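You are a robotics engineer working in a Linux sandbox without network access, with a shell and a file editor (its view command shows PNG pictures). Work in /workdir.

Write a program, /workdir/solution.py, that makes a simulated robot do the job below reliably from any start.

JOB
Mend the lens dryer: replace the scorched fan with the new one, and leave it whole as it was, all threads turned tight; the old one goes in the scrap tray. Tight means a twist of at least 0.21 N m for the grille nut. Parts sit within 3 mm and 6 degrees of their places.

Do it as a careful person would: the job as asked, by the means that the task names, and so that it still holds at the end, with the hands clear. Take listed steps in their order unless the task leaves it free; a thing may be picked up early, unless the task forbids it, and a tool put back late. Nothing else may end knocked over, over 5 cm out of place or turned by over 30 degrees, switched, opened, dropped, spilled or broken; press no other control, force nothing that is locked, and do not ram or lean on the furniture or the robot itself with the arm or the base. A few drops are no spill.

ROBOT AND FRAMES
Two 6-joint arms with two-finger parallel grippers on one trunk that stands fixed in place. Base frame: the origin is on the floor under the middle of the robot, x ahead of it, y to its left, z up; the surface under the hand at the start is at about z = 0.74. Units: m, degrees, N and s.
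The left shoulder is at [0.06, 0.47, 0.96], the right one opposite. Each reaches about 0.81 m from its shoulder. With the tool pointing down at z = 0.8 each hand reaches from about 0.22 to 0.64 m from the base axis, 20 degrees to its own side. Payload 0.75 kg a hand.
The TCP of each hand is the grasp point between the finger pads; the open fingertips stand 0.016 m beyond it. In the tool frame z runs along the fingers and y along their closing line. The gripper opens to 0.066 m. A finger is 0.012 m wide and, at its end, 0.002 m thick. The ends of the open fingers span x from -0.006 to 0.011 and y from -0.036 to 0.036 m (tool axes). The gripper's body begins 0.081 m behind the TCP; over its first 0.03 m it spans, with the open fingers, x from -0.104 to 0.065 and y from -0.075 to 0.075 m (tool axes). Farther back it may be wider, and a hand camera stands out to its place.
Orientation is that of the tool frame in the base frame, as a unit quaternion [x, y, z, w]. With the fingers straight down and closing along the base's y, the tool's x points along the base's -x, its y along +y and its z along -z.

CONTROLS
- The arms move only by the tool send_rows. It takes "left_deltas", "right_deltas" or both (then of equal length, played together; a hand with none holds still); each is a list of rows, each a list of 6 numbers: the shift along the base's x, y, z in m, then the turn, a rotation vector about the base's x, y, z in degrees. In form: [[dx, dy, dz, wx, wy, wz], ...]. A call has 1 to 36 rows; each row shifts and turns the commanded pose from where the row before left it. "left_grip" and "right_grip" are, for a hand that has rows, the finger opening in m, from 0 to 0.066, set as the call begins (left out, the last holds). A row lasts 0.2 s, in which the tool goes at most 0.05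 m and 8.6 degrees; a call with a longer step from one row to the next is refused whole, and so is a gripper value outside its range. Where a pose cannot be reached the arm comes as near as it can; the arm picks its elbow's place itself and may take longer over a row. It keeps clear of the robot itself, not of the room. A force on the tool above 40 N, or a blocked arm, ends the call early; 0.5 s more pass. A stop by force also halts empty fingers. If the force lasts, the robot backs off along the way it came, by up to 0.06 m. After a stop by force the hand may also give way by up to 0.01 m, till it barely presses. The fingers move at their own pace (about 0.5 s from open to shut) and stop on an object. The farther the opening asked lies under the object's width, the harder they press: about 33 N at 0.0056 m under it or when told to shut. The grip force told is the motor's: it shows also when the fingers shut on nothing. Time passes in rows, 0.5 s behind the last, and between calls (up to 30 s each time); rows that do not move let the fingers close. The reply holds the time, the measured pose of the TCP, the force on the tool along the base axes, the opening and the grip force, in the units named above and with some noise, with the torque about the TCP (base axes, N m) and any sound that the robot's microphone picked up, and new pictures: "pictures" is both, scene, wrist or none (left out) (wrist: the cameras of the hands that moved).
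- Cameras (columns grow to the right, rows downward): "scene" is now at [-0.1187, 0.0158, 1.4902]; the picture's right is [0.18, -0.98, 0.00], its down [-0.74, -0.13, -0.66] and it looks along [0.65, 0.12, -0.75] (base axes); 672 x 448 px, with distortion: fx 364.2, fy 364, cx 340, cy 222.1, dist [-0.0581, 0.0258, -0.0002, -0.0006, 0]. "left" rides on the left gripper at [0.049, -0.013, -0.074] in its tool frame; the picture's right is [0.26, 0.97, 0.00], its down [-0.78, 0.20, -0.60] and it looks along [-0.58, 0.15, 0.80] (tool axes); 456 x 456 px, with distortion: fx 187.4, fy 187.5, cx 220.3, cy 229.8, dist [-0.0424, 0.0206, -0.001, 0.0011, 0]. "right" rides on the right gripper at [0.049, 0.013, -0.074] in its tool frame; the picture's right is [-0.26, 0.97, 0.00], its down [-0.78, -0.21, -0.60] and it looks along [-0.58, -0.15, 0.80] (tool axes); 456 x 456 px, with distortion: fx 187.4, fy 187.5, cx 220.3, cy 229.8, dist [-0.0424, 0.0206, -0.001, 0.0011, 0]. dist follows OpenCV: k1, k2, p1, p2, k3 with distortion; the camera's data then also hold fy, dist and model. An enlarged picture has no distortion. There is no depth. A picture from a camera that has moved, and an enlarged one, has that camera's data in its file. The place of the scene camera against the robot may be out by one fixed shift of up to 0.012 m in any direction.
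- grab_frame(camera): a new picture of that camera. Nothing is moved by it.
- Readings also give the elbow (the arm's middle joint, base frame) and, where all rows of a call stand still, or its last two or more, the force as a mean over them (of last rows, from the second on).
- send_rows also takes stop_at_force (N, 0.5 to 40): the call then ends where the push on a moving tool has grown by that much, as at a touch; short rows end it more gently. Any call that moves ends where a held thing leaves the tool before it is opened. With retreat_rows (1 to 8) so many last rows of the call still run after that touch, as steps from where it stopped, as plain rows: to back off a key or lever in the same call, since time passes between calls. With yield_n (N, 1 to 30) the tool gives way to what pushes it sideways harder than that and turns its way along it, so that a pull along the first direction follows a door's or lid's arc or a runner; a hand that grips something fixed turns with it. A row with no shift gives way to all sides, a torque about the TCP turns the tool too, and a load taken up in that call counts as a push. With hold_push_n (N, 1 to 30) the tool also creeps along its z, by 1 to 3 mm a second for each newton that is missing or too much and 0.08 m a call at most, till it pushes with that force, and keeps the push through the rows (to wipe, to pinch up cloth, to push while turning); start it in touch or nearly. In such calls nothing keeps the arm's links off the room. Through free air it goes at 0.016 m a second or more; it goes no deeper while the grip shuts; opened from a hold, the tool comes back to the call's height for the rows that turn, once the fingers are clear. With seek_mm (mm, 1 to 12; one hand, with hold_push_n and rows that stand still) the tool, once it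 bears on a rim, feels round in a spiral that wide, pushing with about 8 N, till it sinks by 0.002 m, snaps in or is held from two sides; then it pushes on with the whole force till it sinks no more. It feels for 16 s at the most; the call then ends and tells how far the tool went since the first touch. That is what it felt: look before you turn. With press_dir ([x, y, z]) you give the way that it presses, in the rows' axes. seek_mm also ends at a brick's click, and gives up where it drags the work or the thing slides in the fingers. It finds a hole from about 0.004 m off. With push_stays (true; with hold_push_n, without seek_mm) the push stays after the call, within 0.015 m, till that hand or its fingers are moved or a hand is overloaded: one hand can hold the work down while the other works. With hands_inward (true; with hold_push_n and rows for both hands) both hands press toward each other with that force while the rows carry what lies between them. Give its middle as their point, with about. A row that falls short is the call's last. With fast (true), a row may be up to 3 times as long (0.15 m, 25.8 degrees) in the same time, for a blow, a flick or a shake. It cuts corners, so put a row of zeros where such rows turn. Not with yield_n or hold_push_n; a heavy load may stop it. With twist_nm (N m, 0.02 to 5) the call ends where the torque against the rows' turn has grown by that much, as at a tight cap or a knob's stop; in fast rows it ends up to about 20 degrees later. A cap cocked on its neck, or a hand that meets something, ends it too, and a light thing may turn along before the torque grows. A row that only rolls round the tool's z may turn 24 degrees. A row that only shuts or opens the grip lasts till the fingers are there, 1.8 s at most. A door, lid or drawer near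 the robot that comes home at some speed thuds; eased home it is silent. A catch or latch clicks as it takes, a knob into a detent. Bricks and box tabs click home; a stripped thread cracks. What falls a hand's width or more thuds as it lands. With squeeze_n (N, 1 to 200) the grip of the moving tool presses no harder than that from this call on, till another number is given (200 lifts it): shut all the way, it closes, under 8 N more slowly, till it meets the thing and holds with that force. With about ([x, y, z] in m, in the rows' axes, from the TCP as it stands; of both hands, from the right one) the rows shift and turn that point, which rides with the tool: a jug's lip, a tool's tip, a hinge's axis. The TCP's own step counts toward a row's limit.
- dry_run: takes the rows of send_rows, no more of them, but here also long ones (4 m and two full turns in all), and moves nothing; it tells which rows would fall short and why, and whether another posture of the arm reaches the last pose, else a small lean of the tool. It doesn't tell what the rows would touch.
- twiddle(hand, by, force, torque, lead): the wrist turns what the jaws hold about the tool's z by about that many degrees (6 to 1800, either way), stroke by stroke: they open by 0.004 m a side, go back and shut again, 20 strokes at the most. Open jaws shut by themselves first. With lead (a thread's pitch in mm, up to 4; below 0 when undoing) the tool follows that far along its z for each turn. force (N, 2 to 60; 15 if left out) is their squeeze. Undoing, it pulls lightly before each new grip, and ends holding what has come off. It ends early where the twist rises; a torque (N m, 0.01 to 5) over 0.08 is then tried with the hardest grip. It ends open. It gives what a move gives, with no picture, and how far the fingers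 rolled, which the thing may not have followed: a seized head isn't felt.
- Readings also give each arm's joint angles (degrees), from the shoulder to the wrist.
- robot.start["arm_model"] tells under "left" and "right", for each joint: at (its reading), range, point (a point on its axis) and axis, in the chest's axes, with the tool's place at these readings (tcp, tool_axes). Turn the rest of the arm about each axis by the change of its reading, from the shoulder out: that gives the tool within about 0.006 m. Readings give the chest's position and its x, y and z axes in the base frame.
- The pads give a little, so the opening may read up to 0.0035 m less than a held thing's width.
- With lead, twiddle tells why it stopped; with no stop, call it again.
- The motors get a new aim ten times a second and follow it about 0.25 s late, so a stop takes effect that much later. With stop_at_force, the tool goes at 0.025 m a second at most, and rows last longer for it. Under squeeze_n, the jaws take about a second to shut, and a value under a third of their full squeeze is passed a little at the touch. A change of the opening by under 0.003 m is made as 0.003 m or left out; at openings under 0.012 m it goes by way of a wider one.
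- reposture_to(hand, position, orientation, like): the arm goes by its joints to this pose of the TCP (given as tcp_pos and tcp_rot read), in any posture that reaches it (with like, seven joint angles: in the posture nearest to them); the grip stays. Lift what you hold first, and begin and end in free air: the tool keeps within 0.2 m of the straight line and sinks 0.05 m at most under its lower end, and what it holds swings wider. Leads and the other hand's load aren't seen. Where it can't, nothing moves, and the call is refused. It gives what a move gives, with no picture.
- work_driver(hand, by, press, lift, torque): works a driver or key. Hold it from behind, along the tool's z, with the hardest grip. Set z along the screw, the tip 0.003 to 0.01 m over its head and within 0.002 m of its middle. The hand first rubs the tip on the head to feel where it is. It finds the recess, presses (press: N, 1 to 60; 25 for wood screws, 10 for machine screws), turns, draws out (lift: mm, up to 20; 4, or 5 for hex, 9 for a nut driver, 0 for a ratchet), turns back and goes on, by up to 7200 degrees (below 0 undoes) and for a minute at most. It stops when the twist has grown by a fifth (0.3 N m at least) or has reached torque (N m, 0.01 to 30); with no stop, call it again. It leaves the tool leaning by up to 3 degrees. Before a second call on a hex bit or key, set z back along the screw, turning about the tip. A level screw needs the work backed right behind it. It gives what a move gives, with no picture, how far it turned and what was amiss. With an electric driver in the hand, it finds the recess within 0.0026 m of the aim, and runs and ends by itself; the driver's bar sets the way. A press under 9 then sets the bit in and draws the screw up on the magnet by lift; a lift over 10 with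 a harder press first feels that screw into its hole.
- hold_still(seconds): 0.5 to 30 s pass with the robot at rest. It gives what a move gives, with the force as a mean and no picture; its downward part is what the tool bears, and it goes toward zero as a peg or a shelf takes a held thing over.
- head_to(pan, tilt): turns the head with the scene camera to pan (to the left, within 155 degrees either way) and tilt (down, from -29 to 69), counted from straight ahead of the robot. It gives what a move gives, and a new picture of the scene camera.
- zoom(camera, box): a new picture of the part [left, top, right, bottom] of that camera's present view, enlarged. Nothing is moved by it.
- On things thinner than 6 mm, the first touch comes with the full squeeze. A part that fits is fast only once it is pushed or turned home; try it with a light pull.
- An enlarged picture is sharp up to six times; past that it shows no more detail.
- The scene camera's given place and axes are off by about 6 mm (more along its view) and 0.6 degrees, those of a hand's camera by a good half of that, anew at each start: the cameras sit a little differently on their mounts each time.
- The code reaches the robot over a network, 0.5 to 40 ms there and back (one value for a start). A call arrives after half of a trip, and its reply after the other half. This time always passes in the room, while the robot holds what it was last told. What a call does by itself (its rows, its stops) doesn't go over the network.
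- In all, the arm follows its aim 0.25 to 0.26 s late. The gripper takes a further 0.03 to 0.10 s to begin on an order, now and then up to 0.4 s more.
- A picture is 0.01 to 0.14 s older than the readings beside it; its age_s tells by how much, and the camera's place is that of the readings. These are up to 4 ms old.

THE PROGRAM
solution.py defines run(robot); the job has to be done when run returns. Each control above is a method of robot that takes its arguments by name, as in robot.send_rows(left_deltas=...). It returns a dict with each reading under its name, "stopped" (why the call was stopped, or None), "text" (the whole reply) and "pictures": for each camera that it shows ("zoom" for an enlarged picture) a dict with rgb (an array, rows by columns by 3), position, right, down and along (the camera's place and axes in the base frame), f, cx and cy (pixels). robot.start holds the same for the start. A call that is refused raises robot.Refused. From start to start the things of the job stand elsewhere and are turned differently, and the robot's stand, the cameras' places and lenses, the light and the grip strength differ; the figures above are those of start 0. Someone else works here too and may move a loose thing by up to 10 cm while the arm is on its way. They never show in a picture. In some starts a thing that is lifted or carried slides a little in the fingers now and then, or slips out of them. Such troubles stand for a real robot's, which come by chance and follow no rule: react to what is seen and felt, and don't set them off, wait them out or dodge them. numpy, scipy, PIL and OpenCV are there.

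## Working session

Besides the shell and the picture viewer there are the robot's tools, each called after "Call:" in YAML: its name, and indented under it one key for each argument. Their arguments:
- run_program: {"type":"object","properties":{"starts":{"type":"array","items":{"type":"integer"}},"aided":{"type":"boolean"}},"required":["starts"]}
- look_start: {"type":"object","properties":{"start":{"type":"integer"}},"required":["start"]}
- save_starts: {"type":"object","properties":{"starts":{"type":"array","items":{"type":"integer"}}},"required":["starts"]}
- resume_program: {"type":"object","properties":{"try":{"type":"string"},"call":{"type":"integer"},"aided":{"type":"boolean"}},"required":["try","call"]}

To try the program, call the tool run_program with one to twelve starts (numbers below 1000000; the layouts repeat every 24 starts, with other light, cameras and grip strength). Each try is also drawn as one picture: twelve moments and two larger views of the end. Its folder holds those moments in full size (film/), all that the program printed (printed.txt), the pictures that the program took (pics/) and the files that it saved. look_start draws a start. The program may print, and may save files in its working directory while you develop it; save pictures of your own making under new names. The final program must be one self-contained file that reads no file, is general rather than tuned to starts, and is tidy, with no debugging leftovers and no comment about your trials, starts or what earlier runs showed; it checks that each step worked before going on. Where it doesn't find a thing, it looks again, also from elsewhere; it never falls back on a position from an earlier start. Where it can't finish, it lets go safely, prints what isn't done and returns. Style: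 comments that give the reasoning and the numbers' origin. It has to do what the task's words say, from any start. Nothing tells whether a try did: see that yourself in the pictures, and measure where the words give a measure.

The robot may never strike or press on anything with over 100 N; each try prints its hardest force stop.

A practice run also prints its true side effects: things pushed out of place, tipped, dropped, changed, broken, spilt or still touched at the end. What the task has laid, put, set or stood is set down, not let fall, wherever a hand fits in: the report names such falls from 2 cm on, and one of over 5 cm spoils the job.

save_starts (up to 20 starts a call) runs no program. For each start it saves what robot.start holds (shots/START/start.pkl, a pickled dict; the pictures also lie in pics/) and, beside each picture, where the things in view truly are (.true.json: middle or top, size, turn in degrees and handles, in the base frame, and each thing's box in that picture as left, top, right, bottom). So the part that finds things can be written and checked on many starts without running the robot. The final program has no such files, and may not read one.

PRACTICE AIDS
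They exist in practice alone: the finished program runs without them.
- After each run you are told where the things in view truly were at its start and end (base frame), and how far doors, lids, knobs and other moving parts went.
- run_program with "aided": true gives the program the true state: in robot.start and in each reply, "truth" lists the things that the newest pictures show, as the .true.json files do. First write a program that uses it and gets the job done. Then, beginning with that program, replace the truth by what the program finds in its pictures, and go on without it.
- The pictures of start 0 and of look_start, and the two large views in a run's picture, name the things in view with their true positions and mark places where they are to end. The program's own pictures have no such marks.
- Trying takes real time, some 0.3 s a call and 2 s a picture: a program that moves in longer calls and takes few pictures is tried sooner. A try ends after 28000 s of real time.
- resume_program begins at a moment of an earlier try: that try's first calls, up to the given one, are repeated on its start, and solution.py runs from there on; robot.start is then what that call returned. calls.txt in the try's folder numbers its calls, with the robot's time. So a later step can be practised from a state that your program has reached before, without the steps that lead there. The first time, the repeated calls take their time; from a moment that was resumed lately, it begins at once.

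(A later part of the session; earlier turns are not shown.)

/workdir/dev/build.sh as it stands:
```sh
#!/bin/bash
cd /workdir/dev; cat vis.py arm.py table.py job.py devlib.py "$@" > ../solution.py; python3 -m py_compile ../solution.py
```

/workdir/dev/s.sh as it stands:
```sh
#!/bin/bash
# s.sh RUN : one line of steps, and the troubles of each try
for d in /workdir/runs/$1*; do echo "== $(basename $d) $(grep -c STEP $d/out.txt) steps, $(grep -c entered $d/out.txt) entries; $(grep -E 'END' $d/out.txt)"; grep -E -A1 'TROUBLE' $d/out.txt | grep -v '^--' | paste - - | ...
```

```bash
cd /workdir/dev; cat arm.py table.py devlib.py
```

```text
def tool_down(heading):
    """Tool axes with the fingers down and the hand camera looking along the heading."""
    return turn(UP * heading) @ np.diag([-1.0, 1.0, -1.0])


def heading_of(v):
    return np.arctan2(v[1], v[0])


def wrap(angle):
    return (angle + np.pi) % (2 * np.pi) - np.pi


def raised(T, dz):
    return frame(UP * dz) @ T


def between(A, B, share):
    return frame(A[:3, 3] + share * (B[:3, 3] - A[:3, 3]), turn(share * rotvec(B[:3, :3] @ A[:3, :3].T)) @ A[:3, :3])


def easing(seconds):
    """The share of the way done after each row of 0.2 s, slower at both ends."""
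    count = int(np.ceil(seconds / 0.2)) + 1
    pace = np.minimum(np.minimum(np.arange(count), np.arange(count)[::-1]) + 1, 2.5)
    return np.cumsum(pace) / pace.sum()


class Trouble(Exception):
    """A step did not come off; the job looks at the table afresh and goes on from what it finds."""


class Arm:
    JOINTS = [0, 1, 3, 4, 5, 6]
    HAND, REACH = 0.2, 0.601
    SLACK = np.array([0.1, 0.25, 0.25, 0.15, 0.3, 0.3]) * DEG

    def __init__(self, robot, side):
        self.robot, self.side = robot, side
        model, chest = robot.start["arm_model"][side], np.array(robot.start["chest position"])
        self.rest = np.array(model["at"])[self.JOINTS] * DEG
        self.limits = np.array(model["range"])[self.JOINTS] * DEG
        self.points = np.array(model["point"])[self.JOINTS] + chest
        self.axes = unit(np.array(model["axis"])[self.JOINTS])
        self.tool = frame(model["tcp"] + chest, Rotation.from_matrix(np.transpose(model["tool_axes"])).as_matrix())
        self.shoulder = self.points[1]
        self.shift, self.offsets, self.bias = np.zeros(3), np.zeros(6), np.zeros(6)
        self.read(robot.start)
        self.forget()
        self.parked, self.calibrated, self.least_width = False, False, 0.0
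        data = robot.start["pictures"][side]
        self.white = white_point(data["rgb"])
        picture = Picture(data, self.white)
        self.mount = fit_mount([(picture, self.width)], inv(self.pose) @ picture.told)[0]

    def shot(self):
        """A picture of the hand's camera, and that camera's pose."""
        picture = Picture(self.robot.grab_frame(camera=self.side)["pictures"][self.side], self.white)
        hide_fingers(picture, self.mount, self.width)
        return picture, self.pose @ self.mount

    def chain(self, q):
        """The tool's pose as it would be read at these joint angles, and each joint's axis and point."""
        T, axes, points = np.eye(4), [], []
        for axis, point, angle in zip(self.axes, self.points, q - self.rest):
            axes.append(T[:3, :3] @ axis)
            points.append(apply(T, point))
            R = turn(axis * angle)
            T = T @ frame(point - R @ point, R)
        return T @ self.tool, np.array(axes), np.array(points)

    def jacobian(self, q, point=(0, 0, 0)):
        T, axes, points = self.chain(q)
        return T, np.vstack([np.cross(axes, apply(T, point) - points).T, axes.T])

    def solve(self, goal, q):
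        for _ in range(40):
            T, J = self.jacobian(q)
            miss = np.r_[goal[:3, 3] - T[:3, 3], rotvec(goal[:3, :3] @ T[:3, :3].T)]
            if np.abs(miss).max() < 1e-6:
                return q
            step = np.linalg.solve(J.T @ J + 1e-8 * np.eye(6), J.T @ miss)
            q = q + step / max(1, np.abs(step).max() / 0.3)
        raise Trouble(f"the {self.side} hand does not reach {goal[:3, 3].round(3)}")

    def sag(self, q):
        T, axes, points = self.chain(q)
        torque = np.zeros(6)
        for joints, mass, at in ((2, 0.17, points[2]), (3, 0.69, points[4]), (6, 0.7, apply(T, [0, 0, -0.1]))):
            torque[:joints] += (np.cross(at - points, -9.81 * mass * UP) * axes).sum(1)[:joints]
        return torque * [0, 0.003, 0.0022, 0.008, 0.011, 0]

    def friction(self, q):
        """How far an aim has to lead each joint to move it; that grows with the joint's load."""
        return np.array([0.27, 0.08, 0.15, 0.15, 0, 0.23]) * DEG + np.abs(self.sag(q)) * [0, 0.56, 0.75, 0, 0, 0]

    def read(self, reply):
        self.reply = reply
        value = lambda name: np.array(reply[f"{self.side}_{name}"])
        q = value("joint angles")[self.JOINTS] * DEG
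        T, J = self.jacobian(q)
        miss = np.r_[value("tcp_pos") - T[:3, 3], rotvec(Rotation.from_quat(value("tcp_rot")).as_matrix() @ T[:3, :3].T)]
        weight = 1 / np.repeat([0.12 * MM, 0.06 * DEG], 3)
        A = J * weight[:, None]
        self.q = q + np.linalg.solve(A.T @ A + np.eye(6) / (0.035 * DEG) ** 2, A.T @ (weight * miss))
        self.force, self.torque, self.width = value("contact_force"), value("torque"), float(value("width"))
        self.twist = -self.torque @ T[:3, 2]

    @property
    def pose(self):
        return frame(self.shift) @ self.chain(self.q + self.offsets)[0]

    def calibrate(self, pose):
        """Take the tool's true pose: its turn from the read one goes to the wrist's joints, the rest is a shift."""
        self.shift = np.zeros(3)
        for _ in range(4):
            T, J = self.jacobian(self.q + self.offsets)
            self.offsets[3:] += np.linalg.solve(J[3:, 3:], rotvec(pose[:3, :3] @ T[:3, :3].T))
        self.shift, self.calibrated = (pose - self.pose)[:3, 3], True

    def joints_for(self, pose, near):
        return self.solve(frame(-self.shift) @ pose, near + self.offsets) - self.offsets

    def send(self, rows, grip=None, **options):
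        options[f"{self.side}_deltas"] = (np.array(rows) / [1, 1, 1, DEG, DEG, DEG]).tolist()
        if grip is not None:
            options[f"{self.side}_grip"], self.least_width = float(grip), 0.0
        self.read(self.robot.send_rows(**options))
        if self.reply["stopped"]:
            self.forget()
            if "twist_nm" not in options:
                raise Trouble(f"the {self.side} arm was stopped: {self.reply['stopped']}")
        if self.least_width and self.width < self.least_width:
            self.least_width = 0.0
            raise Trouble(f"the {self.side} hand has lost its hold")
        return self.reply["stopped"]

    def play(self, aims, **options):
        poses = [self.chain(aim)[0] for aim in [self.aim] + aims]
        rows = []
        for A, B in zip(poses, poses[1:]):
            row = np.r_[B[:3, 3] - A[:3, 3], rotvec(B[:3, :3] @ A[:3, :3].T)]
            pieces = 1 + int(max(np.linalg.norm(row[:3]) / 0.049, np.linalg.norm(row[3:]) / (8.5 * DEG)))
            rows += [row / pieces] * pieces
        self.aim = aims[-1]
        for k in range(0, len(rows), 36):
            self.send(rows[k:k + 36], **options)

    def forget(self):
        self.aim, self.wound = self.q - self.sag(self.q), np.zeros(6)

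    def wind(self):
        """How far the aim leads each joint. In free air friction bounds that, which mends a lost aim."""
        lead = self.aim - self.q + self.sag(self.q)
        bound = self.friction(self.q) + self.SLACK
        wind = np.clip(lead - self.bias, -bound, bound)
        self.bias = lead - wind
        return wind

    def relax(self, **options):
        """Take the lead out of the aim, so that the hand neither creeps on nor drags what it is about to grip."""
        self.wound = np.zeros(6)
        return self.play([self.aim - self.wind() * [1, 1, 1, 0, 0, 0]], **options)

    def anchor(self):
        self.aim, self.bias = self.aim - self.bias, np.zeros(6)
        T = self.chain(self.aim)[0]
        self.read(self.robot.reposture_to(hand=self.side, position=T[:3, 3].tolist(),
                                          orientation=Rotation.from_matrix(T[:3, :3]).as_quat().tolist(),
                                          like=np.insert(self.aim / DEG, 2, 0).tolist()))

    def roll(self, angle, rise=0.0, step=15 * DEG, **options):
        """Turn the wrist's last joint alone, anticlockwise as seen from above."""
        axis = -self.chain(self.aim)[0][:3, 2]
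        return self.nudge(axis * rise, axis * angle, int(np.ceil(abs(angle) / step)), **options)

    def follow(self, path, **options):
        wind, aims = self.wind(), []
        for before, q in zip([self.q] + path, path):
            wind = np.clip(wind + 2.5 * (q - before), -self.friction(q), self.friction(q))
            aims.append(q - self.sag(q) + self.bias + wind)
        self.wound = wind
        return self.play(aims, **options)

    def slide(self, rise, speed=0.025, **options):
        """Straight up or down with no regard to where the hand has got to: for a hand that a stud guides."""
        count = int(np.ceil(abs(rise) / speed / 0.2))
        before, aims = self.q, [self.aim]
        for k in range(1, count + 1):
            q = self.joints_for(raised(self.pose, rise * k / count), before)
            wound = np.clip(self.wound + 2.5 * (q - before), -self.friction(q), self.friction(q))
            aims.append(aims[-1] + q - before - self.sag(q) + self.sag(before) + wound - self.wound)
            before, self.wound = q, wound
        return self.play(aims[1:], **options)

    def move(self, goal, speed=0.1, **options):
        """A straight line to the goal, easing in and out."""
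        start = self.pose
        seconds = max(np.linalg.norm(goal[:3, 3] - start[:3, 3]) / speed,
                      np.linalg.norm(rotvec(goal[:3, :3] @ start[:3, :3].T)) / (35 * DEG))
        path = [self.q]
        for share in easing(seconds):
            path.append(self.joints_for(self.eased(between(start, goal, share)), path[-1]))
        return self.follow(path[1:], **options)

    def stretch(self, pose):
        """How far the wrist's centre would lie beyond the arm's reach."""
        wrist = pose[:3, 3] - self.shift - self.HAND * pose[:3, 2]
        return np.linalg.norm(wrist - self.shoulder) - self.REACH

    def facing(self, point):
        return heading_of(point - self.shoulder)

    def eased(self, pose):
        """The pose, leant outward about the TCP as far as it takes to reach it."""
        lean = turn(turn(UP * self.facing(pose[:3, 3])) @ [0, -0.5 * DEG, 0])
        for _ in range(90):
            if self.stretch(pose) < 0:
                break
            pose = frame(pose[:3, 3], lean @ pose[:3, :3])
        return pose

    def polar(self, pose):
        """Bearing, radius and height about the shoulder; then roll and lean, counted from that bearing."""
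        offset, bearing = pose[:3, 3] - self.shoulder, self.facing(pose[:3, 3])
        R = turn(-UP * bearing) @ pose[:3, :3]
        lean = unit(np.cross(R[:, 2], UP)) * np.arccos(np.clip(-R[2, 2], -1, 1))
        return np.r_[bearing, np.hypot(*offset[:2]), pose[2, 3], heading_of(-turn(-lean) @ R[:, 0]), lean[:2]]

    def travel(self, goal, level, **options):
        """Up to the level, round the shoulder and down again: the wrist never passes the end of its roll."""
        first, last = self.polar(self.pose), self.polar(goal)
        corners = np.array([first, first, last, last])
        corners[1:3, 2] = np.maximum(corners[1:3, 2], level)
        path = [self.q]
        for a, b in zip(corners, corners[1:]):
            seconds = (np.abs(b - a) / [30 * DEG, 0.2, 0.15, 36 * DEG, 20 * DEG, 20 * DEG]).max()
            for share in easing(seconds) if seconds else ():
                bearing, radius, z, roll, *lean = a + share * (b - a)
                pose = frame(self.shoulder * [1, 1, 0], yaw=bearing) @ frame([radius, 0, z], turn(lean + [0]) @ tool_down(roll))
                path.append(self.joints_for(self.eased(pose), path[-1]))
        return self.follow(path[1:], **options)

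    def nudge(self, shift=(0, 0, 0), spin=(0, 0, 0), rows=1, **options):
        """Shift and turn the aim itself: for moves in touch with something."""
        row = np.r_[shift, spin] / rows
        for _ in range(rows):
            T = self.chain(self.aim)[0]
            self.aim = self.solve(frame(T[:3, 3] + row[:3], turn(row[3:]) @ T[:3, :3]), self.aim)
        return self.send([row] * rows, **options)

    def steer(self, goal, point, sink=0.0, **options):
        """Bring a point of the tool over its place in the goal, by the nearly frictionless wrist alone."""
        pose, J = self.pose, self.jacobian(self.q + self.offsets, point)[1]
        miss = np.r_[apply(goal, point) - apply(pose, point), rotvec(goal[:3, :3] @ pose[:3, :3].T)]
        step = np.r_[0, 0, 0, np.linalg.solve(J[np.ix_([0, 1, 5], [3, 4, 5])], miss[[0, 1, 5]])]
        step += np.linalg.solve(J, [0, 0, -sink, 0, 0, 0])
        wind, friction = self.wind(), self.friction(self.q)
        bound = np.maximum(friction, np.abs(wind))
        lead = np.where(friction > 0, np.clip(wind + 2.5 * step, -bound, bound) - wind, 0)
        self.wound = np.clip(wind + lead, -friction, friction)
        return self.play([self.aim + step + lead], **options)

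    def settle(self, goal, point, tolerance):
        """Bring a point of the tool to its place in the goal, in free air. It tells whether the air was free."""
        for _ in range(8):
            if self.force[2] > 10:
                return False
            pose = self.pose
            miss, spin = apply(goal, point) - apply(pose, point), rotvec(goal[:3, :3] @ pose[:3, :3].T)
            if np.linalg.norm(miss[:2]) > 3.5 * MM or abs(miss[2]) > 1.8 * MM or np.linalg.norm(spin[:2]) > 1.2 * DEG:
                self.move(goal, 0.03)
            elif np.linalg.norm(miss[:2]) > tolerance or abs(spin[2]) > tolerance / 0.1:
                self.steer(goal, point)
            else:
                break
        return True


TABLE = 0.74
CELL = 2.5 * MM
CELLS = np.stack(np.meshgrid(np.arange(0.1, 0.8, CELL), np.arange(-0.55, 0.62, CELL), [TABLE], indexing="ij"), -1)[:, :, 0]


def top_view(picture, camera, height=0.0):
    """The tones over the table as seen from above, with the brightness counted from the table's."""
    uv = picture.project(apply(inv(camera), CELLS + height * UP))
    view, shown = picture.sample(picture.tones, uv), picture.shows(uv)
    view[..., 0] -= np.percentile(view[shown, 0], 60)
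    return view, shown


def blobs(picture, camera, solid, height):
    """The places, at a height over the table, that look like a patch of the solid's colour and size; best first."""
    view, shown = top_view(picture, camera, height + (solid.z0 + solid.z1) / 2)
    odds = np.exp(-0.5 * (((view[..., None, :] - COLOUR_MEAN[[solid.colour, 0]]) / COLOUR_SPREAD[[solid.colour, 0]]) ** 2).sum(-1))
    like = shown * odds[..., 0] / (odds.sum(-1) + 0.03)
    radius = (solid.shapes[0].r + solid.shapes[0].b) / CELL
    score = cv2.GaussianBlur(like, (0, 0), 0.7 * radius) - cv2.GaussianBlur(like, (0, 0), 1.5 * radius)
    peaks = (score > 0.03) & (score == cv2.dilate(score, np.ones((int(radius) | 1,) * 2)))
    return CELLS[peaks][np.argsort(-score[peaks])] + height * UP


def room_in(mask):
    """Each cell's distance from the mask's border: above 0 inside, below 0 outside."""
    inside, outside = (cv2.distanceTransform(np.uint8(m), cv2.DIST_L2, 5) for m in (mask, ~mask))
    return np.clip(inside - outside, -400, 400) * CELL


def lookup(grid, points):
    index = np.round((points[..., :2] - CELLS[0, 0, :2]) / CELL).astype(int)
    index = np.clip(index, 0, np.array(grid.shape) - 1)
    return grid[index[..., 0], index[..., 1]]


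def hulls(mask):
    filled = np.zeros(mask.shape, np.uint8)
    for contour in cv2.findContours(np.uint8(mask), cv2.RETR_EXTERNAL, cv2.CHAIN_APPROX_SIMPLE)[0]:
        cv2.fillConvexPoly(filled, cv2.convexHull(contour), 1)
    return filled > 0


def map_table(picture, camera, bodies):
    """Two maps: the room on the bare table, and the distance from whatever stands on it besides the bodies."""
    view, shown = top_view(picture, camera)
    slope = np.hypot(*np.gradient(cv2.GaussianBlur(view[..., 0], (0, 0), 1.0)))
    plain = shown & (slope < 0.025) & (view[..., 0] > -0.6) & (np.hypot(view[..., 1], view[..., 2]) < 0.06)
    _, labels, sizes, _ = cv2.connectedComponentsWithStats(np.uint8(room_in(plain) > 15 * MM))
    bare = room_in((labels > 0) & (sizes[labels, cv2.CC_STAT_AREA] * CELL ** 2 > 0.02)) > -15 * MM
    rays = unit(apply(inv(camera), CELLS[::2, ::2]))
    depth, _ = first_hit([(solids, inv(camera) @ T) for solids, T in bodies], rays.reshape(-1, 3))
    known = cv2.resize(np.uint8(np.isfinite(depth)).reshape(rays.shape[:2]), bare.shape[::-1]) > 0
    strange = hulls(bare) & ~bare & (room_in(known) < -20 * MM)
    strange = hulls(room_in(room_in(strange) > 20 * MM) > -20 * MM)
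    return room_in(bare), room_in(~strange)


import pickle, time, os, traceback, sys, copy
np.set_printoptions(precision=1, suppress=True, linewidth=200, floatmode='fixed')
LOG = []; SNAP = {}; JOB = []
def things_of(j): return [j.base, j.tray] + j.parts
def dumps():
    if not JOB: return None
    j = JOB[0]; T = things_of(j)
    rest = {k: v for k, v in j.__dict__.items() if k not in ('robot', 'arms', 'arm', 'held', 'base', 'tray', 'old', 'new', 'plates', 'nuts', 'parts', 'room', 'leeway')}
    return pickle.dumps(dict(arms=[{k: v for k, v in a.__dict__.items() if k not in ('robot', 'reply')} for a in j.arms], arm=j.arms.index(j.arm),
        held=T.index(j.held) if j.held else None, things=[{k: v for k, v in t.__dict__.items() if k not in ('solids', 'outline')} for t in T], rest=rest))
def restore(robot, d, n, start=None):
    S = pickle.load(open('/workdir/runs/%s/snap.pkl' % d, 'rb'))
    class R0: start = S['start']; Refused = Exception
    j = Job(R0); s = pickle.loads(S[n]); j.robot = robot; T = things_of(j)
    for a, x in zip(j.arms, s['arms']):
        a.__dict__.update(x); a.robot = robot
        if a.side + '_tcp_pos' in (start or robot.start): a.read(start or robot.start)
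        if 'skew' in x: P = a.chain(a.q)[0]; a.calibrate(frame(P[:3, 3] + a.shift, a.skew @ P[:3, :3]))
    for t, x in zip(T, s['things']): t.__dict__.update(x)
    j.__dict__.update(s['rest']); j.arm = j.arms[s['arm']]; j.held = None if s['held'] is None else T[s['held']]
    j.room, j.leeway = S['maps']; SNAP['start'] = S['start']
    return j
def resume(robot, d, n):
    j = restore(robot, d, n); LOG.extend([('none', {}, {})] * n); JOB.append(j); return j
def note(*a): print(*a)
def tag(): return '#%d' % (len(LOG) - 1)
def truth_of(name, near=None):
    ts = [t for t in (LOG[-1][2].get('truth', []) if LOG else []) if 'centre' in t and t['name'].startswith(name.replace('first ','').replace('second ',''))]
    if near is not None: ts.sort(key=lambda t: np.linalg.norm(np.array(t['centre'])[:2] - near[:2]))
    return ' true %s y%s t%s' % (np.array(ts[0]['centre']) * 1000, ts[0].get('yaw'), ts[0].get('tilt')) if ts else ''
def note_see(j, thing, f, cam):
    T = cam @ f.T
    print('  ', tag(), 'see', thing.name, '%.2f/%d' % (f.share, f.count), (T[:3, 3] - UP * TABLE) / MM, 'y%.1f' % (heading_of(T[:3, 0]) / DEG), 'tilt', T[:2, 2] / DEG, truth_of(thing.name, T[:3, 3]))
def note_held(j, f):
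    H = j.arm.mount @ f.T; p = apply(inv(j.hold), PAD)
    print('  ', tag(), 'held', j.held.name, '%.2f/%d' % (f.share, f.count), 'pad at', (apply(H, apply(inv(j.hold), PAD)) - PAD) / MM, rotvec(H[:3, :3] @ j.hold[:3, :3].T) / DEG, 'org', H[:3, 3] / MM, 'ax', H[:2, 2] / DEG)
def note_rel(j, t):
    T = inv(j.base.pose @ j.held.seat) @ j.place_of(j.held); h = j.held.holes
    print('  ', tag(), t, ((apply(T, h) - h) / MM).ravel(), 'tilt', T[:2, 2] / DEG, 'F', j.arm.force, 'w%.1f' % (j.arm.width / MM))
def note_step(j, step): print(tag(), 'STEP', step[0].__name__, step[1].name, 't%.0f' % j.arm.reply['time'])
class Rec:
    def __init__(s, robot):
        s._r = robot; s.start = dict(robot.start); s.Refused = robot.Refused; LOG.append(('start', {}, s.start)); SNAP['start'] = s.start
    def __getattr__(s, name):
        def f(**k):
            o = getattr(s._r, name)(**k); LOG.append((name, k, o)); SNAP[len(LOG) - 1] = dumps()
            ex = [l for l in o['text'].split('\n') if l.strip() and not l.startswith(('left', 'right', 'time', 'chest', 'head', 'pictures', 'truth', 'stops so far'))]
            if ex and name not in ('zoom', 'grab_frame', 'head_to'): print('  #%d !! %s:' % (len(LOG) - 1, name), ' | '.join(ex)[:300])
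            return o
        return f
def show(arm, t=''):
    T = arm.pose
    print('  ', tag(), t, arm.side[0], T[:3, 3] / MM, 'tilt', T[:2, 2] / DEG, 'az %.1f' % (heading_of(-T[:3, 0]) / DEG), 'F', arm.force, 'Tz %.2f' % arm.torque[2], 'w %.1f' % (arm.width / MM))
def main(robot):
    JOB.append(Job(robot)); JOB[0].run()
def run(robot):
    r = Rec(robot); sys.stdout = open('out.txt', 'w', buffering=1)
    try: main(r); robot.head_to(pan=25, tilt=52)
    except Exception: print('\n'.join(l for l in traceback.format_exc().split('\n') if l.strip(' ~^'))[-500:])
    finally:
        if JOB: SNAP['maps'] = JOB[0].room, JOB[0].leeway
        pickle.dump(LOG, open('log.pkl', 'wb')); pickle.dump(SNAP, open('snap.pkl', 'wb'))
```

```bash
cd /workdir/dev; cat vis.py; ./build.sh
```

```text
import cv2
import numpy as np
from scipy.optimize import least_squares
from scipy.spatial.transform import Rotation

MM = 0.001
DEG = np.pi / 180
UP = np.array([0.0, 0.0, 1.0])


def turn(rotvec):
    return cv2.Rodrigues(np.asarray(rotvec, float))[0]


def rotvec(R):
    return Rotation.from_matrix(R).as_rotvec()


def frame(p=(0, 0, 0), R=None, yaw=0.0):
    T = np.eye(4)
    T[:3, :3] = turn(UP * yaw) if R is None else R
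    T[:3, 3] = p
    return T


def inv(T):
    return frame(-T[:3, :3].T @ T[:3, 3], T[:3, :3].T)


def apply(T, P):
    return np.asarray(P, float) @ T[:3, :3].T + T[:3, 3]


def unit(v):
    return v / np.maximum(np.linalg.norm(v, axis=-1, keepdims=True), 1e-12)


class Shape:
    """A rectangle of half sides (a, b) about (x, 0), grown by the radius r."""

    def __init__(self, r, a=0.0, b=0.0, x=0.0):
        self.r, self.a, self.b, self.x = r * MM, a * MM, b * MM, x * MM

    def distance(self, P):
        d = np.abs(P[:, :2] - [self.x, 0]) - [self.a, self.b]
        return np.linalg.norm(np.maximum(d, 0), axis=1) + np.minimum(d.max(1), 0) - self.r

    def outline(self):
        length = 2 * np.pi * self.r + 4 * (self.a + self.b)
        step = np.clip(length / 130, 0.8 * MM, 3 * MM)
        corners = np.array([[1, 1], [-1, 1], [-1, -1], [1, -1], [1, 1]]) * [self.a, self.b]
        points, normals = [], []
        for k in range(4):
            n = max(2, round(self.r * np.pi / 2 / step))
            m = round(np.linalg.norm(corners[k + 1] - corners[k]) / step)
            angles = np.r_[k + (np.arange(n) + 0.5) / n, np.full(m, k + 1)] * np.pi / 2
            along = np.r_[np.zeros(n), (np.arange(m) + 0.5) / max(m, 1)]
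            normals.append(np.c_[np.cos(angles), np.sin(angles)])
            points.append(corners[k] + np.outer(along, corners[k + 1] - corners[k]))
        normals = np.vstack(normals)
        return np.vstack(points) + self.r * normals + [self.x, 0], normals

    def crossing(self, origin, rays):
        """Ray lengths at which the rays enter and leave the upright prism over the shape."""
        o, d = origin[:2] - [self.x, 0], rays[:, :2] + 1e-12
        enter, leave = np.full(len(d), np.inf), np.full(len(d), -np.inf)
        spans = []
        for corner in {(i * self.a, j * self.b) for i in (-1, 1) for j in (-1, 1)}:
            e = o - corner
            dd, de = (d * d).sum(1), d @ e
            root = de * de - dd * (e @ e - self.r ** 2)
            half = np.sign(root) * np.sqrt(np.abs(root))
            spans.append(((-de - half) / dd, (-de + half) / dd))
        for half in ([self.a + self.r, self.b], [self.a, self.b + self.r]):
            if min(half) > 0:
                t0, t1 = (-np.array(half) - o) / d, (np.array(half) - o) / d
                spans.append((np.minimum(t0, t1).max(1), np.maximum(t0, t1).min(1)))
        for t0, t1 in spans:
            enter = np.where(t0 < t1, np.minimum(enter, t0), enter)
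            leave = np.where(t0 < t1, np.maximum(leave, t1), leave)
        return enter, leave


class Solid:
    """An upright prism of one colour: a union of shapes, less holes, with rounded edges."""

    def __init__(self, colour, z0, z1, shapes, holes=(), edge=0.0, sharp=True):
        self.colour, self.z0, self.z1 = COLOUR_NAMES.index(colour), z0 * MM, z1 * MM
        self.shapes, self.holes, self.edge = shapes, holes, edge * MM
        self.rims = []
        for shape in shapes if sharp else ():
            P, N = shape.outline()
            free = np.ones(len(P), bool)
            for other in shapes:
                if other is not shape:
                    free &= other.distance(P) > 3 * MM
            self.rims.append((P, N, free))
        for hole in holes if sharp else ():
            P, N = hole.outline()
            self.rims.append((P, -N, np.ones(len(P), bool)))

    def distance(self, P):
        """How far points lie beside or above the solid."""
        beside = np.min([shape.distance(P) for shape in self.shapes], 0)
        return np.max([beside, P[:, 2] - self.z1] + [-hole.distance(P) for hole in self.holes], 0)

    def contour(self, eye):
        """Points of the outline as seen from the eye, with the surface normals there."""
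        points, normals = [np.zeros((0, 3))], [np.zeros((0, 3))]
        tags = [np.zeros(0, int)]
        for k, (P, N, free) in enumerate(self.rims):
            N = np.c_[N, np.zeros(len(N))]
            for z, sign in ((self.z1 - self.edge, 1), (self.z0 + self.edge, -1)):
                core = np.c_[P, np.full(len(P), z)] - self.edge * N
                side, face = ((eye - core) * N).sum(1), sign * (eye[2] - z)
                grazed = free & (side * face < 0) & (sign > 0 or k < len(self.shapes))
                normal = unit(abs(face) * N + np.outer(np.abs(side), sign * UP))[grazed]
                points.append(core[grazed] + self.edge * normal)
                normals.append(normal)
                tags.append(np.full(len(normal), 3 * k + (sign < 0)))
            side = ((eye[:2] - P) * N[:, :2]).sum(1)
            count = int((self.z1 - self.z0 - 2 * self.edge) / (1.2 * MM))
            if k < len(self.shapes) and count:
                for i in np.flatnonzero(free & (side * np.roll(side, -1) < 0)):
                    i = min(i, (i + 1) % len(P), key=lambda j: abs(side[j]))
                    z = np.linspace(self.z0 + self.edge, self.z1 - self.edge, count + 2)[1:-1]
                    points.append(np.c_[np.tile(P[i], (count, 1)), z])
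                    normals.append(np.tile(N[i], (count, 1)))
                    tags.append(np.full(count, 3 * k + 2))
        self.tags = np.concatenate(tags)
        return np.vstack(points), np.vstack(normals)

    def depth(self, eye, rays):
        """Ray lengths to the first hit; rounding takes 0.55 of its radius off a sharp edge."""
        t0 = (self.z0 + 0.55 * self.edge - eye[2]) / (rays[:, 2] + 1e-12)
        t1 = (self.z1 - 0.55 * self.edge - eye[2]) / (rays[:, 2] + 1e-12)
        holes = [hole.crossing(eye, rays) for hole in self.holes]
        best = np.full(len(rays), np.inf)
        for shape in self.shapes:
            enter, leave = shape.crossing(eye, rays)
            enter, leave = np.maximum(enter, np.minimum(t0, t1)), np.minimum(leave, np.maximum(t0, t1))
            for h0, h1 in holes:
                enter = np.where((h0 < enter) & (enter < h1), h1, enter)
            best = np.where((enter < leave) & (enter > 0), np.minimum(best, enter), best)
        return best


# log brightness, red-blue and green chroma, each with its spread
COLOURS = {
    "table": ((0.0, 0.0, 0.0), (0.35, 0.035, 0.04)),
    "blue": ((-0.5, -0.17, 0.0), (0.4, 0.065, 0.05)),
    "cream": ((0.15, 0.065, 0.03), (0.3, 0.045, 0.05)),
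    "black": ((-1.3, -0.03, 0.0), (0.4, 0.06, 0.06)),
    "brass": ((-0.65, 0.3, 0.11), (0.45, 0.11, 0.09)),
    "glare": ((0.4, 0.06, 0.05), (0.25, 0.08, 0.06)),
    "yellow": ((-0.3, 0.42, 0.23), (0.45, 0.1, 0.1)),
    "brown": ((-1.2, 0.16, -0.01), (0.45, 0.07, 0.06)),
    "steel": ((-0.6, 0.0, 0.0), (0.55, 0.06, 0.05)),
    "red": ((-0.7, 0.5, -0.45), (0.35, 0.15, 0.15)),
}
COLOUR_NAMES = list(COLOURS)
COLOUR_MEAN, COLOUR_SPREAD = np.array(list(COLOURS.values())).transpose(1, 0, 2)

PLATE = [Shape(46), Shape(12, a=60)]
BASE = [Solid("blue", 11, 40, [Shape(20, a=62, b=36)], edge=3),
        Solid("black", 40, 40.2, [Shape(35.3)]),
        Solid("table", 40, 40.4, [Shape(18.4)]),
        Solid("steel", 40, 60, [Shape(3)], sharp=False),
        Solid("steel", 40, 111, [Shape(3, x=-60), Shape(3, x=60)], sharp=False)]
SHROUD = [Solid("black", 0, 28, PLATE, edge=1.5)]
HEATER = [Solid("cream", 0, 15, PLATE, [Shape(0.5, a=24, b=24)], edge=1),
          Solid("steel", 2, 13, [Shape(0.5, a=24, b=24)], sharp=False)]
GRILLE = [Solid("blue", 0, 15, PLATE, [Shape(37.3)], edge=1.5),
          Solid("steel", 2, 10, [Shape(37.3)], sharp=False)]
NUT = [Solid("brass", 3.5, 15, [Shape(14)], edge=0.6), Solid("brass", 0, 3.5, [Shape(9)], sharp=False)]
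NEW_FAN, OLD_FAN = ([Solid(colour, 0, 3, [Shape(33)]), Solid(colour, 3, 25, [Shape(9)], sharp=False)]
                    for colour in ("yellow", "brown"))
TRAY = [Solid("red", 0, 25, [Shape(10, a=55, b=45)], [Shape(7, a=55, b=45)], edge=1),
        Solid("red", 0, 4, [Shape(8, a=55, b=45)], sharp=False)]


class Picture:
    def __init__(self, data, white=(1, 1, 1)):
        self.rgb = data["rgb"]
        self.height, self.width = self.rgb.shape[:2]
        self.f = np.array([data["f"], data.get("fy", data["f"])])
        self.centre = np.array([data["cx"], data["cy"]])
        self.dist = np.array(data.get("dist", np.zeros(5)), float)
        axes = np.array([data["right"], data["down"], data["along"]]).T
        self.told = frame(data["position"], Rotation.from_matrix(axes).as_matrix())
        self.smooth = cv2.GaussianBlur(self.rgb.astype(np.float32) / np.float32(white), (0, 0), 0.7)
        self.tones = tones(self.smooth)
        self.hidden = np.zeros((self.height, self.width), np.uint8)

    def project(self, P):
        x, y = (P[..., :2] / np.maximum(P[..., 2:], 1e-3)).T
        k1, k2, p1, p2, k3 = self.dist
        r2 = np.minimum(x * x + y * y, 4.0)
        gain = 1 + r2 * (k1 + r2 * (k2 + r2 * k3))
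        return np.array([x * gain + 2 * p1 * x * y + p2 * (r2 + 2 * x * x),
                         y * gain + p1 * (r2 + 2 * y * y) + 2 * p2 * x * y]).T * self.f + self.centre

    def rays(self, uv):
        flat = (np.reshape(uv, (-1, 1, 2)) - self.centre) / self.f
        flat = cv2.undistortPoints(flat, np.eye(3), self.dist)[:, 0]
        return unit(np.c_[flat, np.ones(len(flat))])

    def sample(self, image, uv):
        return cv2.remap(image, uv.astype(np.float32), None, cv2.INTER_LINEAR,
                         borderMode=cv2.BORDER_REPLICATE)

    def shows(self, uv):
        inside = ((uv > 2) & (uv < [self.width - 3, self.height - 3])).all(-1)
        u, v = np.where(inside[..., None], uv + 0.5, 0).astype(int).T
        return inside & (self.hidden[v, u].T == 0)


def tones(rgb):
    r, g, b = rgb[..., 0], rgb[..., 1], rgb[..., 2]
    total = r + g + b + 30
    return np.stack([np.log(total), (r - b) / total, (2 * g - r - b) / total], -1)


def first_hit(bodies, rays):
    depth, colour = np.full(len(rays), np.inf), np.zeros(len(rays), int)
    for solids, T in bodies:
        eye, local = inv(T)[:3, 3], rays @ T[:3, :3]
        for solid in solids:
            d = solid.depth(eye, local)
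            colour[d < depth] = solid.colour
            depth = np.minimum(depth, d)
    return depth, colour


class Edges:
    """The colour edges that some bodies should show in a picture; poses are in the camera frame."""

    def __init__(self, picture, bodies, others):
        P, N, inner, tags = [], [], [], []
        for i, (solids, T) in enumerate(bodies):
            for j, solid in enumerate(solids):
                points, normals = solid.contour(inv(T)[:3, 3])
                P.append(apply(T, points))
                N.append(normals @ T[:3, :3].T)
                inner.append(np.full(len(points), solid.colour))
                tags.append(solid.tags + 100 * j + 1000 * i)
        P, N, inner, tags = np.vstack(P), np.vstack(N), np.concatenate(inner), np.concatenate(tags)
        reach = np.linalg.norm(P, axis=1)
        aside = N * np.maximum(0.6 * MM, 2 * reach / picture.f[0])[:, None]
        d_in, c_in = first_hit(bodies + others, unit(P - aside))
        _, outer = first_hit(bodies + others, unit(P + aside))
        _, beyond = first_hit(bodies + others, unit(P + 1.8 * aside))
        uv = picture.project(P)
        keep = ((c_in == inner) & (outer != inner) & (outer == beyond) & (d_in > reach - 45 * MM)
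                & (P[:, 2] > 0.02) & picture.shows(uv))
        along = unit(picture.project(P + 1e-4 * np.cross(unit(P), N)) - uv)
        normal = np.c_[along[:, 1], -along[:, 0]]
        self.P, self.uv, self.normal = P[keep], uv[keep], normal[keep]
        self.inner, self.outer, self.tags = inner[keep], outer[keep], tags[keep]

    def likeness(self, inside, outside):
        """How well tones on the two sides (edges by candidates by 3) suit each edge, from 0 to 1."""
        best = 0
        brass = self.inner == COLOUR_NAMES.index("brass")
        for inner in [self.inner] + [np.where(brass, COLOUR_NAMES.index("glare"), self.inner)] * bool(brass.any()):
            m0, m1 = COLOUR_MEAN[inner, None], COLOUR_MEAN[self.outer, None]
            s0, s1 = COLOUR_SPREAD[inner, None], COLOUR_SPREAD[self.outer, None]
            both = np.hypot(s0, s1)
            step, due = (outside - inside) / both, (m1 - m0) / both
            misfit = ((((inside - m0) / s0)[..., 1:] ** 2).sum(-1) + (((outside - m1) / s1)[..., 1:] ** 2).sum(-1)
                      + (step - due)[..., 0] ** 2)
            contrast = np.clip(2.5 * (step * due).sum(-1) / (due * due).sum(-1) - 0.35, 0, 1)
            best = np.maximum(best, contrast * np.exp(-np.maximum(misfit - 5, 0) / 4))
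        return best

    def best_shift(self, picture, radius):
        step = max(2.0, radius / 14)
        grid = np.arange(-radius, radius + 1, step)
        shifts = np.stack(np.meshgrid(grid, grid), -1).reshape(-1, 2)
        aside = (1.5 + 0.7 * step) * self.normal
        score = self.likeness(picture.sample(picture.tones, (self.uv - aside)[:, None] + shifts),
                              picture.sample(picture.tones, (self.uv + aside)[:, None] + shifts)).mean(0)
        best = np.argmax(score * (1 - 0.15 * (shifts ** 2).sum(1) / radius ** 2))
        return shifts[best], score[best]

    def measure(self, picture, radius):
        """Each edge's offset along its normal in pixels, and how surely it was found."""
        s = np.arange(-radius - 3, radius + 4)
        line = self.uv[:, None] + s[:, None] * self.normal[:, None]
        rgb = picture.sample(picture.smooth, line)
        tone = tones(rgb)
        likeness = self.likeness(tone[:, :-6], tone[:, 6:])
        free = picture.shows(line)
        likeness *= free[:, :-6] & free[:, 6:]
        jump = rgb[:, 6:] - rgb[:, :-6]
        slope = ((rgb[:, 4:-2] - rgb[:, 2:-4]) * unit(jump)).sum(-1)
        score = likeness * np.sqrt(np.maximum(slope, 0)) * (1 - 0.4 * (s[3:-3] / radius) ** 2)
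        rows, k = np.arange(len(rgb)), score.argmax(1)
        window = rgb[rows[:, None], k[:, None] + np.arange(7)]
        rise = np.diff((window * unit(jump[rows, k])[:, None]).sum(-1), axis=1)
        rise = np.maximum(rise - 0.25 * rise.max(1, keepdims=True), 1e-9)
        offset = s[k + 3] + (rise * (np.arange(6) - 2.5)).sum(1) / rise.sum(1)
        return offset, likeness[rows, k] * (slope[rows, k] > 4)


class Fit:
    pass


def fit(picture, parts, guess, spread, others=(), radius=12, pivot=(0, 0, 0)):
    """Pose in the camera frame of a rigid group of parts, by pulling its edges onto the picture's."""
    others = list(others)
    result = Fit()
    prior = np.diag(1 / np.asarray(spread, float) ** 2) if np.ndim(spread) == 1 else np.linalg.inv(spread)
    T = guess.copy()
    result.T, result.share, result.count, result.cov = T, 0.0, 0, np.linalg.inv(prior)
    for stage, reach in enumerate(([0] if radius > 12 else []) + [12, 8, 5, 3, 3][(radius < 8) * 2:]):
        edges = Edges(picture, [(solids, T @ place) for solids, place in parts], others)
        if len(edges.P) < 8:
            return result
        if reach:
            offset, sure = edges.measure(picture, reach)
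        else:
            offset, sure = edges.normal @ edges.best_shift(picture, radius)[0], np.ones(len(edges.P))
        local = apply(inv(T), edges.P)
        scale = max(0.7, reach / 4) if reach else 6.0
        for _ in range(4):
            P = apply(T, local)
            uv = picture.project(P)
            miss = offset - ((uv - edges.uv) * edges.normal).sum(1)
            pull = np.stack([((picture.project(P + 1e-5 * axis) - uv) * edges.normal).sum(1) / 1e-5
                             for axis in guess[:3, :3].T], 1)
            arm = (P - apply(T, pivot)) @ guess[:3, :3]
            J = np.c_[pull, np.cross(arm, pull)]
            weight = sure / (2.5 * scale) ** 2
            if reach:
                weight = weight / (1 + (miss / (scale * (3 if _ == 0 else 1.5))) ** 2) ** 2
            away = np.r_[(apply(T, pivot) - apply(guess, pivot)) @ guess[:3, :3],
                         rotvec(guess[:3, :3].T @ T[:3, :3])]
            H = J.T @ (J * weight[:, None]) + prior
            d = np.linalg.solve(H, J.T @ (weight * miss) - prior @ away)
            R = turn(guess[:3, :3] @ d[3:]) @ T[:3, :3]
            T = frame(apply(T, pivot) + guess[:3, :3] @ d[:3] - R @ pivot, R)
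    good = (sure > 0.3) & (np.abs(miss) < 1.5)
    result.T, result.share, result.count, result.cov = T, good.mean(), good.sum(), np.linalg.inv(H)
    result.edges, result.miss, result.sure, result.good = edges, miss, sure, good
    return result


def white_point(rgb):
    pixels = cv2.blur(rgb, (5, 5))[::4, ::4].reshape(-1, 3).astype(float)
    total = pixels.sum(1)
    pixels = pixels[(total > np.percentile(total, 60)) & (pixels.max(1) < 250)]
    white = np.median(pixels / pixels.mean(1, keepdims=True), axis=0)
    return white / white.mean()


FINGER = np.array([[15.73, 17.65, -20], [8.61, 1.96, 16], [8.61, -0.1, 16], [-1.23, -0.1, 16], [-21.6, 5.59, -40]]) * MM


def finger_edges(width):
    points, ahead, sides = [], [], []
    for side in (-1, 1):
        corners = (FINGER + [0, width / 2, 0]) * [1, side, 1]
        for a, b, count in ((0, 1, 24), (2, 3, 8), (3, 4, 32)):
            share = np.linspace(0.1, 0.9, count)[:, None]
            points.append(corners[a] + share * (corners[b] - corners[a]))
            ahead.append(points[-1] + 0.01 * side * (corners[b] - corners[a]))
    return np.vstack(points), np.vstack(ahead)


def fit_mount(shots, told):
    """The camera's pose in the tool frame, from the dark fingers' outline in (picture, opening) shots."""
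    def seen(picture, width, mount):
        uv, ahead = (picture.project(apply(inv(mount), P)) for P in finger_edges(width))
        along = unit(ahead - uv)
        return uv, np.c_[-along[:, 1], along[:, 0]]

    picture, width = shots[0]
    grid = np.arange(-12, 12.1, 1.2) * MM
    shifts = np.stack(np.meshgrid(grid, grid, grid), -1).reshape(-1, 3)
    P = apply(inv(told), finger_edges(width)[0][::2, None] - shifts)
    uv, normal = picture.project(P), 2.5 * seen(picture, width, told)[1][::2, None]
    light = picture.tones[..., 0]
    score = np.clip(picture.sample(light, uv + normal) - picture.sample(light, uv - normal), 0, 0.8).mean(0)
    x = np.r_[shifts[score.argmax()], np.zeros(3)]
    mount = lambda x: frame(told[:3, 3] + x[:3], turn(x[3:]) @ told[:3, :3])
    for reach in (8, 4, 3):
        found = []
        for picture, width in shots:
            uv, normal = seen(picture, width, mount(x))
            s = np.arange(-reach - 2, reach + 3)
            light = picture.sample(picture.smooth, uv[:, None] + s[:, None] * normal[:, None]).sum(-1)
            rise = light[:, 2:] - light[:, :-2]
            rows, k = np.arange(len(uv)), rise[:, 1:-1].argmax(1) + 1
            a, b, c = rise[rows, k - 1], rise[rows, k], rise[rows, k + 1]
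            offset = s[k + 1] + np.clip((a - c) / (2 * (a - 2 * b + c) - 1e-6), -1, 1)
            found.append((uv + offset[:, None] * normal, normal, (b > 40) & picture.shows(uv)))

        def misses(x):
            out = [((seen(*shot, mount(x))[0] - uv) * normal).sum(1)[ok] for shot, (uv, normal, ok) in zip(shots, found)]
            return np.concatenate(out + [x[:3] / (4 * MM), x[3:] / (0.35 * DEG)])
        result = least_squares(misses, x, loss="cauchy", x_scale=MM)
        x = result.x
    return mount(x), (np.abs(result.fun) < 1).sum()


FINGER_SHADE = np.vstack([np.array([[-23, 9, -68], [20, 60, -75], [34, 60, -48], [34, 22, -48], [20, 12, -30]]) * MM, FINGER,
                          np.array([[-26, 6, -52]]) * MM])


def hide_fingers(picture, mount, width):
    for side in (-1, 1):
        corners = (FINGER_SHADE + [0, width / 2, 0]) * [1, side, 1]
        outline = np.linspace(corners, np.roll(corners, -1, 0), 6, axis=1).reshape(-1, 3)
        uv = np.round(picture.project(apply(inv(mount), outline))).astype(np.int32)
        cv2.fillPoly(picture.hidden, [uv], 1)
        cv2.polylines(picture.hidden, [uv], True, 1, 5)
```

Call:
run_program:
  starts: [26,48]
  aided: true

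```text
start 26: the program ran to its end; ended at 595 s after 454 calls; force stops 0; side effects: none; picture: runs/030_start26/film.png
truly, at the start (base frame, m): dryer base middle [0.339, 0.016, 0.795], turned -118.0 degrees; new fan middle [0.37, -0.16, 0.752], turned 104.0 degrees; fan shroud middle [0.339, 0.016, 0.794], turned -118.0 degrees; heater plate middle [0.339, 0.016, 0.815], turned -118.0 degrees; top grille middle [0.339, 0.016, 0.83], turned -118.0 degrees; grille nut middle [0.367, 0.07, 0.845], turned -118.0 degrees; grille nut middle [0.311, -0.037, 0.845], turned -118.0 degrees; scrap top [0.497, 0.34, 0.744], turned -90.0 degrees; scrap tray middle [0.497, 0.34, 0.752], turned -90.0 degrees; leaflet middle [0.682, -0.082, 0.873], turned -84.0 degrees
truly, at the end (base frame, m): dryer base middle [0.334, 0.015, 0.795], turned -114.0 degrees; fan shroud middle [0.334, 0.016, 0.794], turned -114.0 degrees; heater plate middle [0.334, 0.016, 0.815], turned -114.0 degrees; top grille middle [0.334, 0.015, 0.83], turned -113.0 degrees; grille nut middle [0.39, 0.29, 0.753], turned 98.0 degrees; grille nut middle [0.278, -0.125, 0.747], turned 55.0 degrees; scorched fan middle [0.496, 0.341, 0.756], turned -44.0 degrees; scrap top [0.497, 0.34, 0.744], turned -90.0 degrees; yellow show sunglasses left temple middle [0.37, -0.671, 0.767], turned to -0.0 degrees (shut 88.0, open 0.0); scrap tray middle [0.497, 0.34, 0.752], turned -90.0 degrees; show sunglasses middle [0.297, -0.74, 0.762], turned -90.0 degrees; yellow show sunglasses right temple middle [0.373, -0.809, 0.767], turned to 0.0 degrees (shut 88.0, open 0.0); small mirror middle [0.542, -0.74, 0.784], turned -90.0 degrees; sign holder middle [0.517, -0.74, 0.749], turned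 -90.0 degrees; teal show sunglasses left temple middle [0.32, -0.846, 0.766], turned to -0.0 degrees (shut 88.0, open 0.0)
truly, parts that move: yellow show sunglasses left temple turns from 88 (shut) to 0 (open) degrees: -0 at the start, -0 to -0 on the way, -0 at the end; yellow show sunglasses right temple turns from 88 (shut) to 0 (open) degrees: 0 at the start, 0 to 0 on the way, 0 at the end; teal show sunglasses left temple turns from 88 (shut) to 0 (open) degrees: -0 at the start, -0 to -0 on the way, -0 at the end

start 48: the program ran to its end; ended at 927 s after 674 calls; force stops 0; side effects: none; picture: runs/030_start48/film.png
truly, at the start (base frame, m): dryer base middle [0.358, -0.028, 0.795], turned -138.0 degrees; new fan middle [0.529, 0.003, 0.752], turned -34.0 degrees; fan shroud middle [0.358, -0.028, 0.794], turned -138.0 degrees; heater plate middle [0.358, -0.028, 0.815], turned -138.0 degrees; top grille middle [0.358, -0.028, 0.83], turned -138.0 degrees; grille nut middle [0.403, 0.012, 0.845], turned -138.0 degrees; grille nut middle [0.313, -0.068, 0.845], turned -138.0 degrees; scrap top [0.547, 0.34, 0.744], turned -90.0 degrees; leaflet middle [0.73, -0.019, 0.873], turned -79.0 degrees
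truly, at the end (base frame, m): dryer base middle [0.353, -0.02, 0.795], turned -128.0 degrees; fan shroud middle [0.352, -0.019, 0.794], turned -128.0 degrees; heater plate middle [0.352, -0.019, 0.815], turned -128.0 degrees; top grille middle [0.352, -0.02, 0.83], turned -128.0 degrees; grille nut middle [0.39, 0.027, 0.845], turned 88.0 degrees; grille nut middle [0.316, -0.067, 0.845], turned 92.0 degrees; scorched fan middle [0.545, 0.339, 0.756], turned -43.0 degrees; scrap top [0.547, 0.34, 0.744], turned -90.0 degrees; yellow show sunglasses left temple middle [0.42, -0.671, 0.767], turned to -0.0 degrees (shut 88.0, open 0.0); show sunglasses middle [0.347, -0.74, 0.762], turned -90.0 degrees; scrap tray middle [0.547, 0.34, 0.752], turned -90.0 degrees; yellow show sunglasses right temple middle [0.423, -0.809, 0.767], turned to 0.0 degrees (shut 88.0, open 0.0); season sign middle [0.542, -0.74, 0.767], turned -90.0 degrees; teal show sunglasses left temple middle [0.37, -0.846, 0.766], turned to -0.0 degrees (shut 88.0, open 0.0)
truly, parts that move: yellow show sunglasses left temple turns from 88 (shut) to 0 (open) degrees: -0 at the start, -0 to -0 on the way, -0 at the end; yellow show sunglasses right temple turns from 88 (shut) to 0 (open) degrees: 0 at the start, 0 to 0 on the way, 0 at the end; teal show sunglasses left temple turns from 88 (shut) to 0 (open) degrees: -0 at the start, -0 to -0 on the way, -0 at the end
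```

```bash
cd /workdir/dev; ./s.sh 030; grep -E 'STEP|twists|lift' ../runs/030_start48/out.txt | cut -c1-330; echo; grep -E 'STEP|twists|lift|TROUBLE|find' ../runs/030_start26/out.txt | cut -c1-150
```

```text
== 030_start26 19 steps, 4 entries; #453 END t592 False
#428  the left arm was stopped: stopped in row 8 (left hand): the held thing left the tool; the commanded pose is now the measured
#436  the second grille nut is not where it was.
#447  the second grille nut is not where it was.
== 030_start48 21 steps, 7 entries; #673 END t926 True
#8 STEP unscrew second grille nut t23
#91 STEP put_down second grille nut t154
#100 STEP unscrew first grille nut t165
#182 STEP put_down first grille nut t294
#191 STEP pick top grille t305
#207 STEP put_down top grille t321
#217 STEP pick heater plate t333
#232 STEP put_down heater plate t349
#242 STEP pick fan shroud t362
#257 STEP put_down fan shroud t379
#268 STEP bring scorched fan t394
#289 STEP bring new fan t425
      lift 0.28 cant -0.0 (0.78) [-0.1  0.1] new fan
#342 STEP bring fan shroud t473
      lift 1.14 cant 0.6 (1.00) [0.3 0.2] fan shroud
#380 STEP bring heater plate t515
      lift 0.03 cant -1.1 (0.97) [0.0 0.3] heater plate
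#409 STEP bring top grille t545
      lift -0.22 cant -0.3 (0.97) [-0.2 -0.4] top grille
#445 STEP bring first grille nut t580
      lift 6.85 cant -0.0 (1.00) [0.0 0.2] first grille nut
#472 STEP screw_down first grille nut t605
      lift 0.56 cant 0.0 (0.84) [ 0.2 -0.5] first grille nut
#526 STEP bring second grille nut t721
      lift 8.09 cant 0.0 (0.86) [ 0.3 -0.6] second grille nut
#560 STEP screw_down second grille nut t758
      lift 2.24 cant -0.0 (0.86) [-0.1 -0.6] second grille nut
#625 STEP tighten second grille nut t870
   twists [0.1, 0.08, 0.07, 0.06] [0.19, 0.22, 0.18, 0.1, 0.08, 0.01, -0.15, 0.19, 0.24, 0.3, 0.27, 0.34, 0.33]  true [390.0  27.0 845.0] y88.0 t0  true [353.0 -20.0 795.0] y-128.0 t0
#652 STEP tighten first grille nut t895
   twists [0.06, 0.08, 0.07, 0.08] [0.24, 0.29, 0.33, 0.35]  true [316.0 -67.0 845.0] y92.0 t0  true [353.0 -20.0 795.0] y-128.0 t0

find dryer (578, 0.94)
find scrap tray (174, 0.91)
find new fan (132, 1.0)
#8 STEP unscrew first grille nut t21
#81 STEP put_down first grille nut t136
#90 STEP unscrew second grille nut t146
#167 STEP put_down second grille nut t273
#176 STEP pick top grille t284
#191 STEP put_down top grille t304
#201 STEP pick heater plate t315
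#219 STEP put_down heater plate t333
#230 STEP pick fan shroud t347
#246 STEP put_down fan shroud t364
#255 STEP bring scorched fan t376
#279 STEP bring new fan t410
      lift 0.64 cant 0.0 (0.88) [-0.1  0.1] new fan
#315 STEP bring fan shroud t445
      lift 1.15 cant 0.7 (0.98) [ 0.2 -0.2] fan shroud
#349 STEP bring heater plate t480
      lift -0.27 cant -1.4 (0.95) [-0.0 -0.2] heater plate
#385 STEP bring top grille t513
      lift -0.22 cant -0.1 (0.97) [-0.1  0.1] top grille
#417 STEP bring second grille nut t542
#428 TROUBLE
find dryer (404, 0.94)
find first grille nut (124, 1.0)
find second grille nut (124, 1.0)
#434 STEP bring second grille nut t570
#436 TROUBLE
find dryer (403, 0.94)
find first grille nut (124, 1.0)
find second grille nut (124, 1.0)
#442 STEP bring second grille nut t579
#447 TROUBLE
find dryer (403, 0.94)
find first grille nut (124, 1.0)
find second grille nut (124, 1.0)
#453 STEP bring second grille nut t592
```

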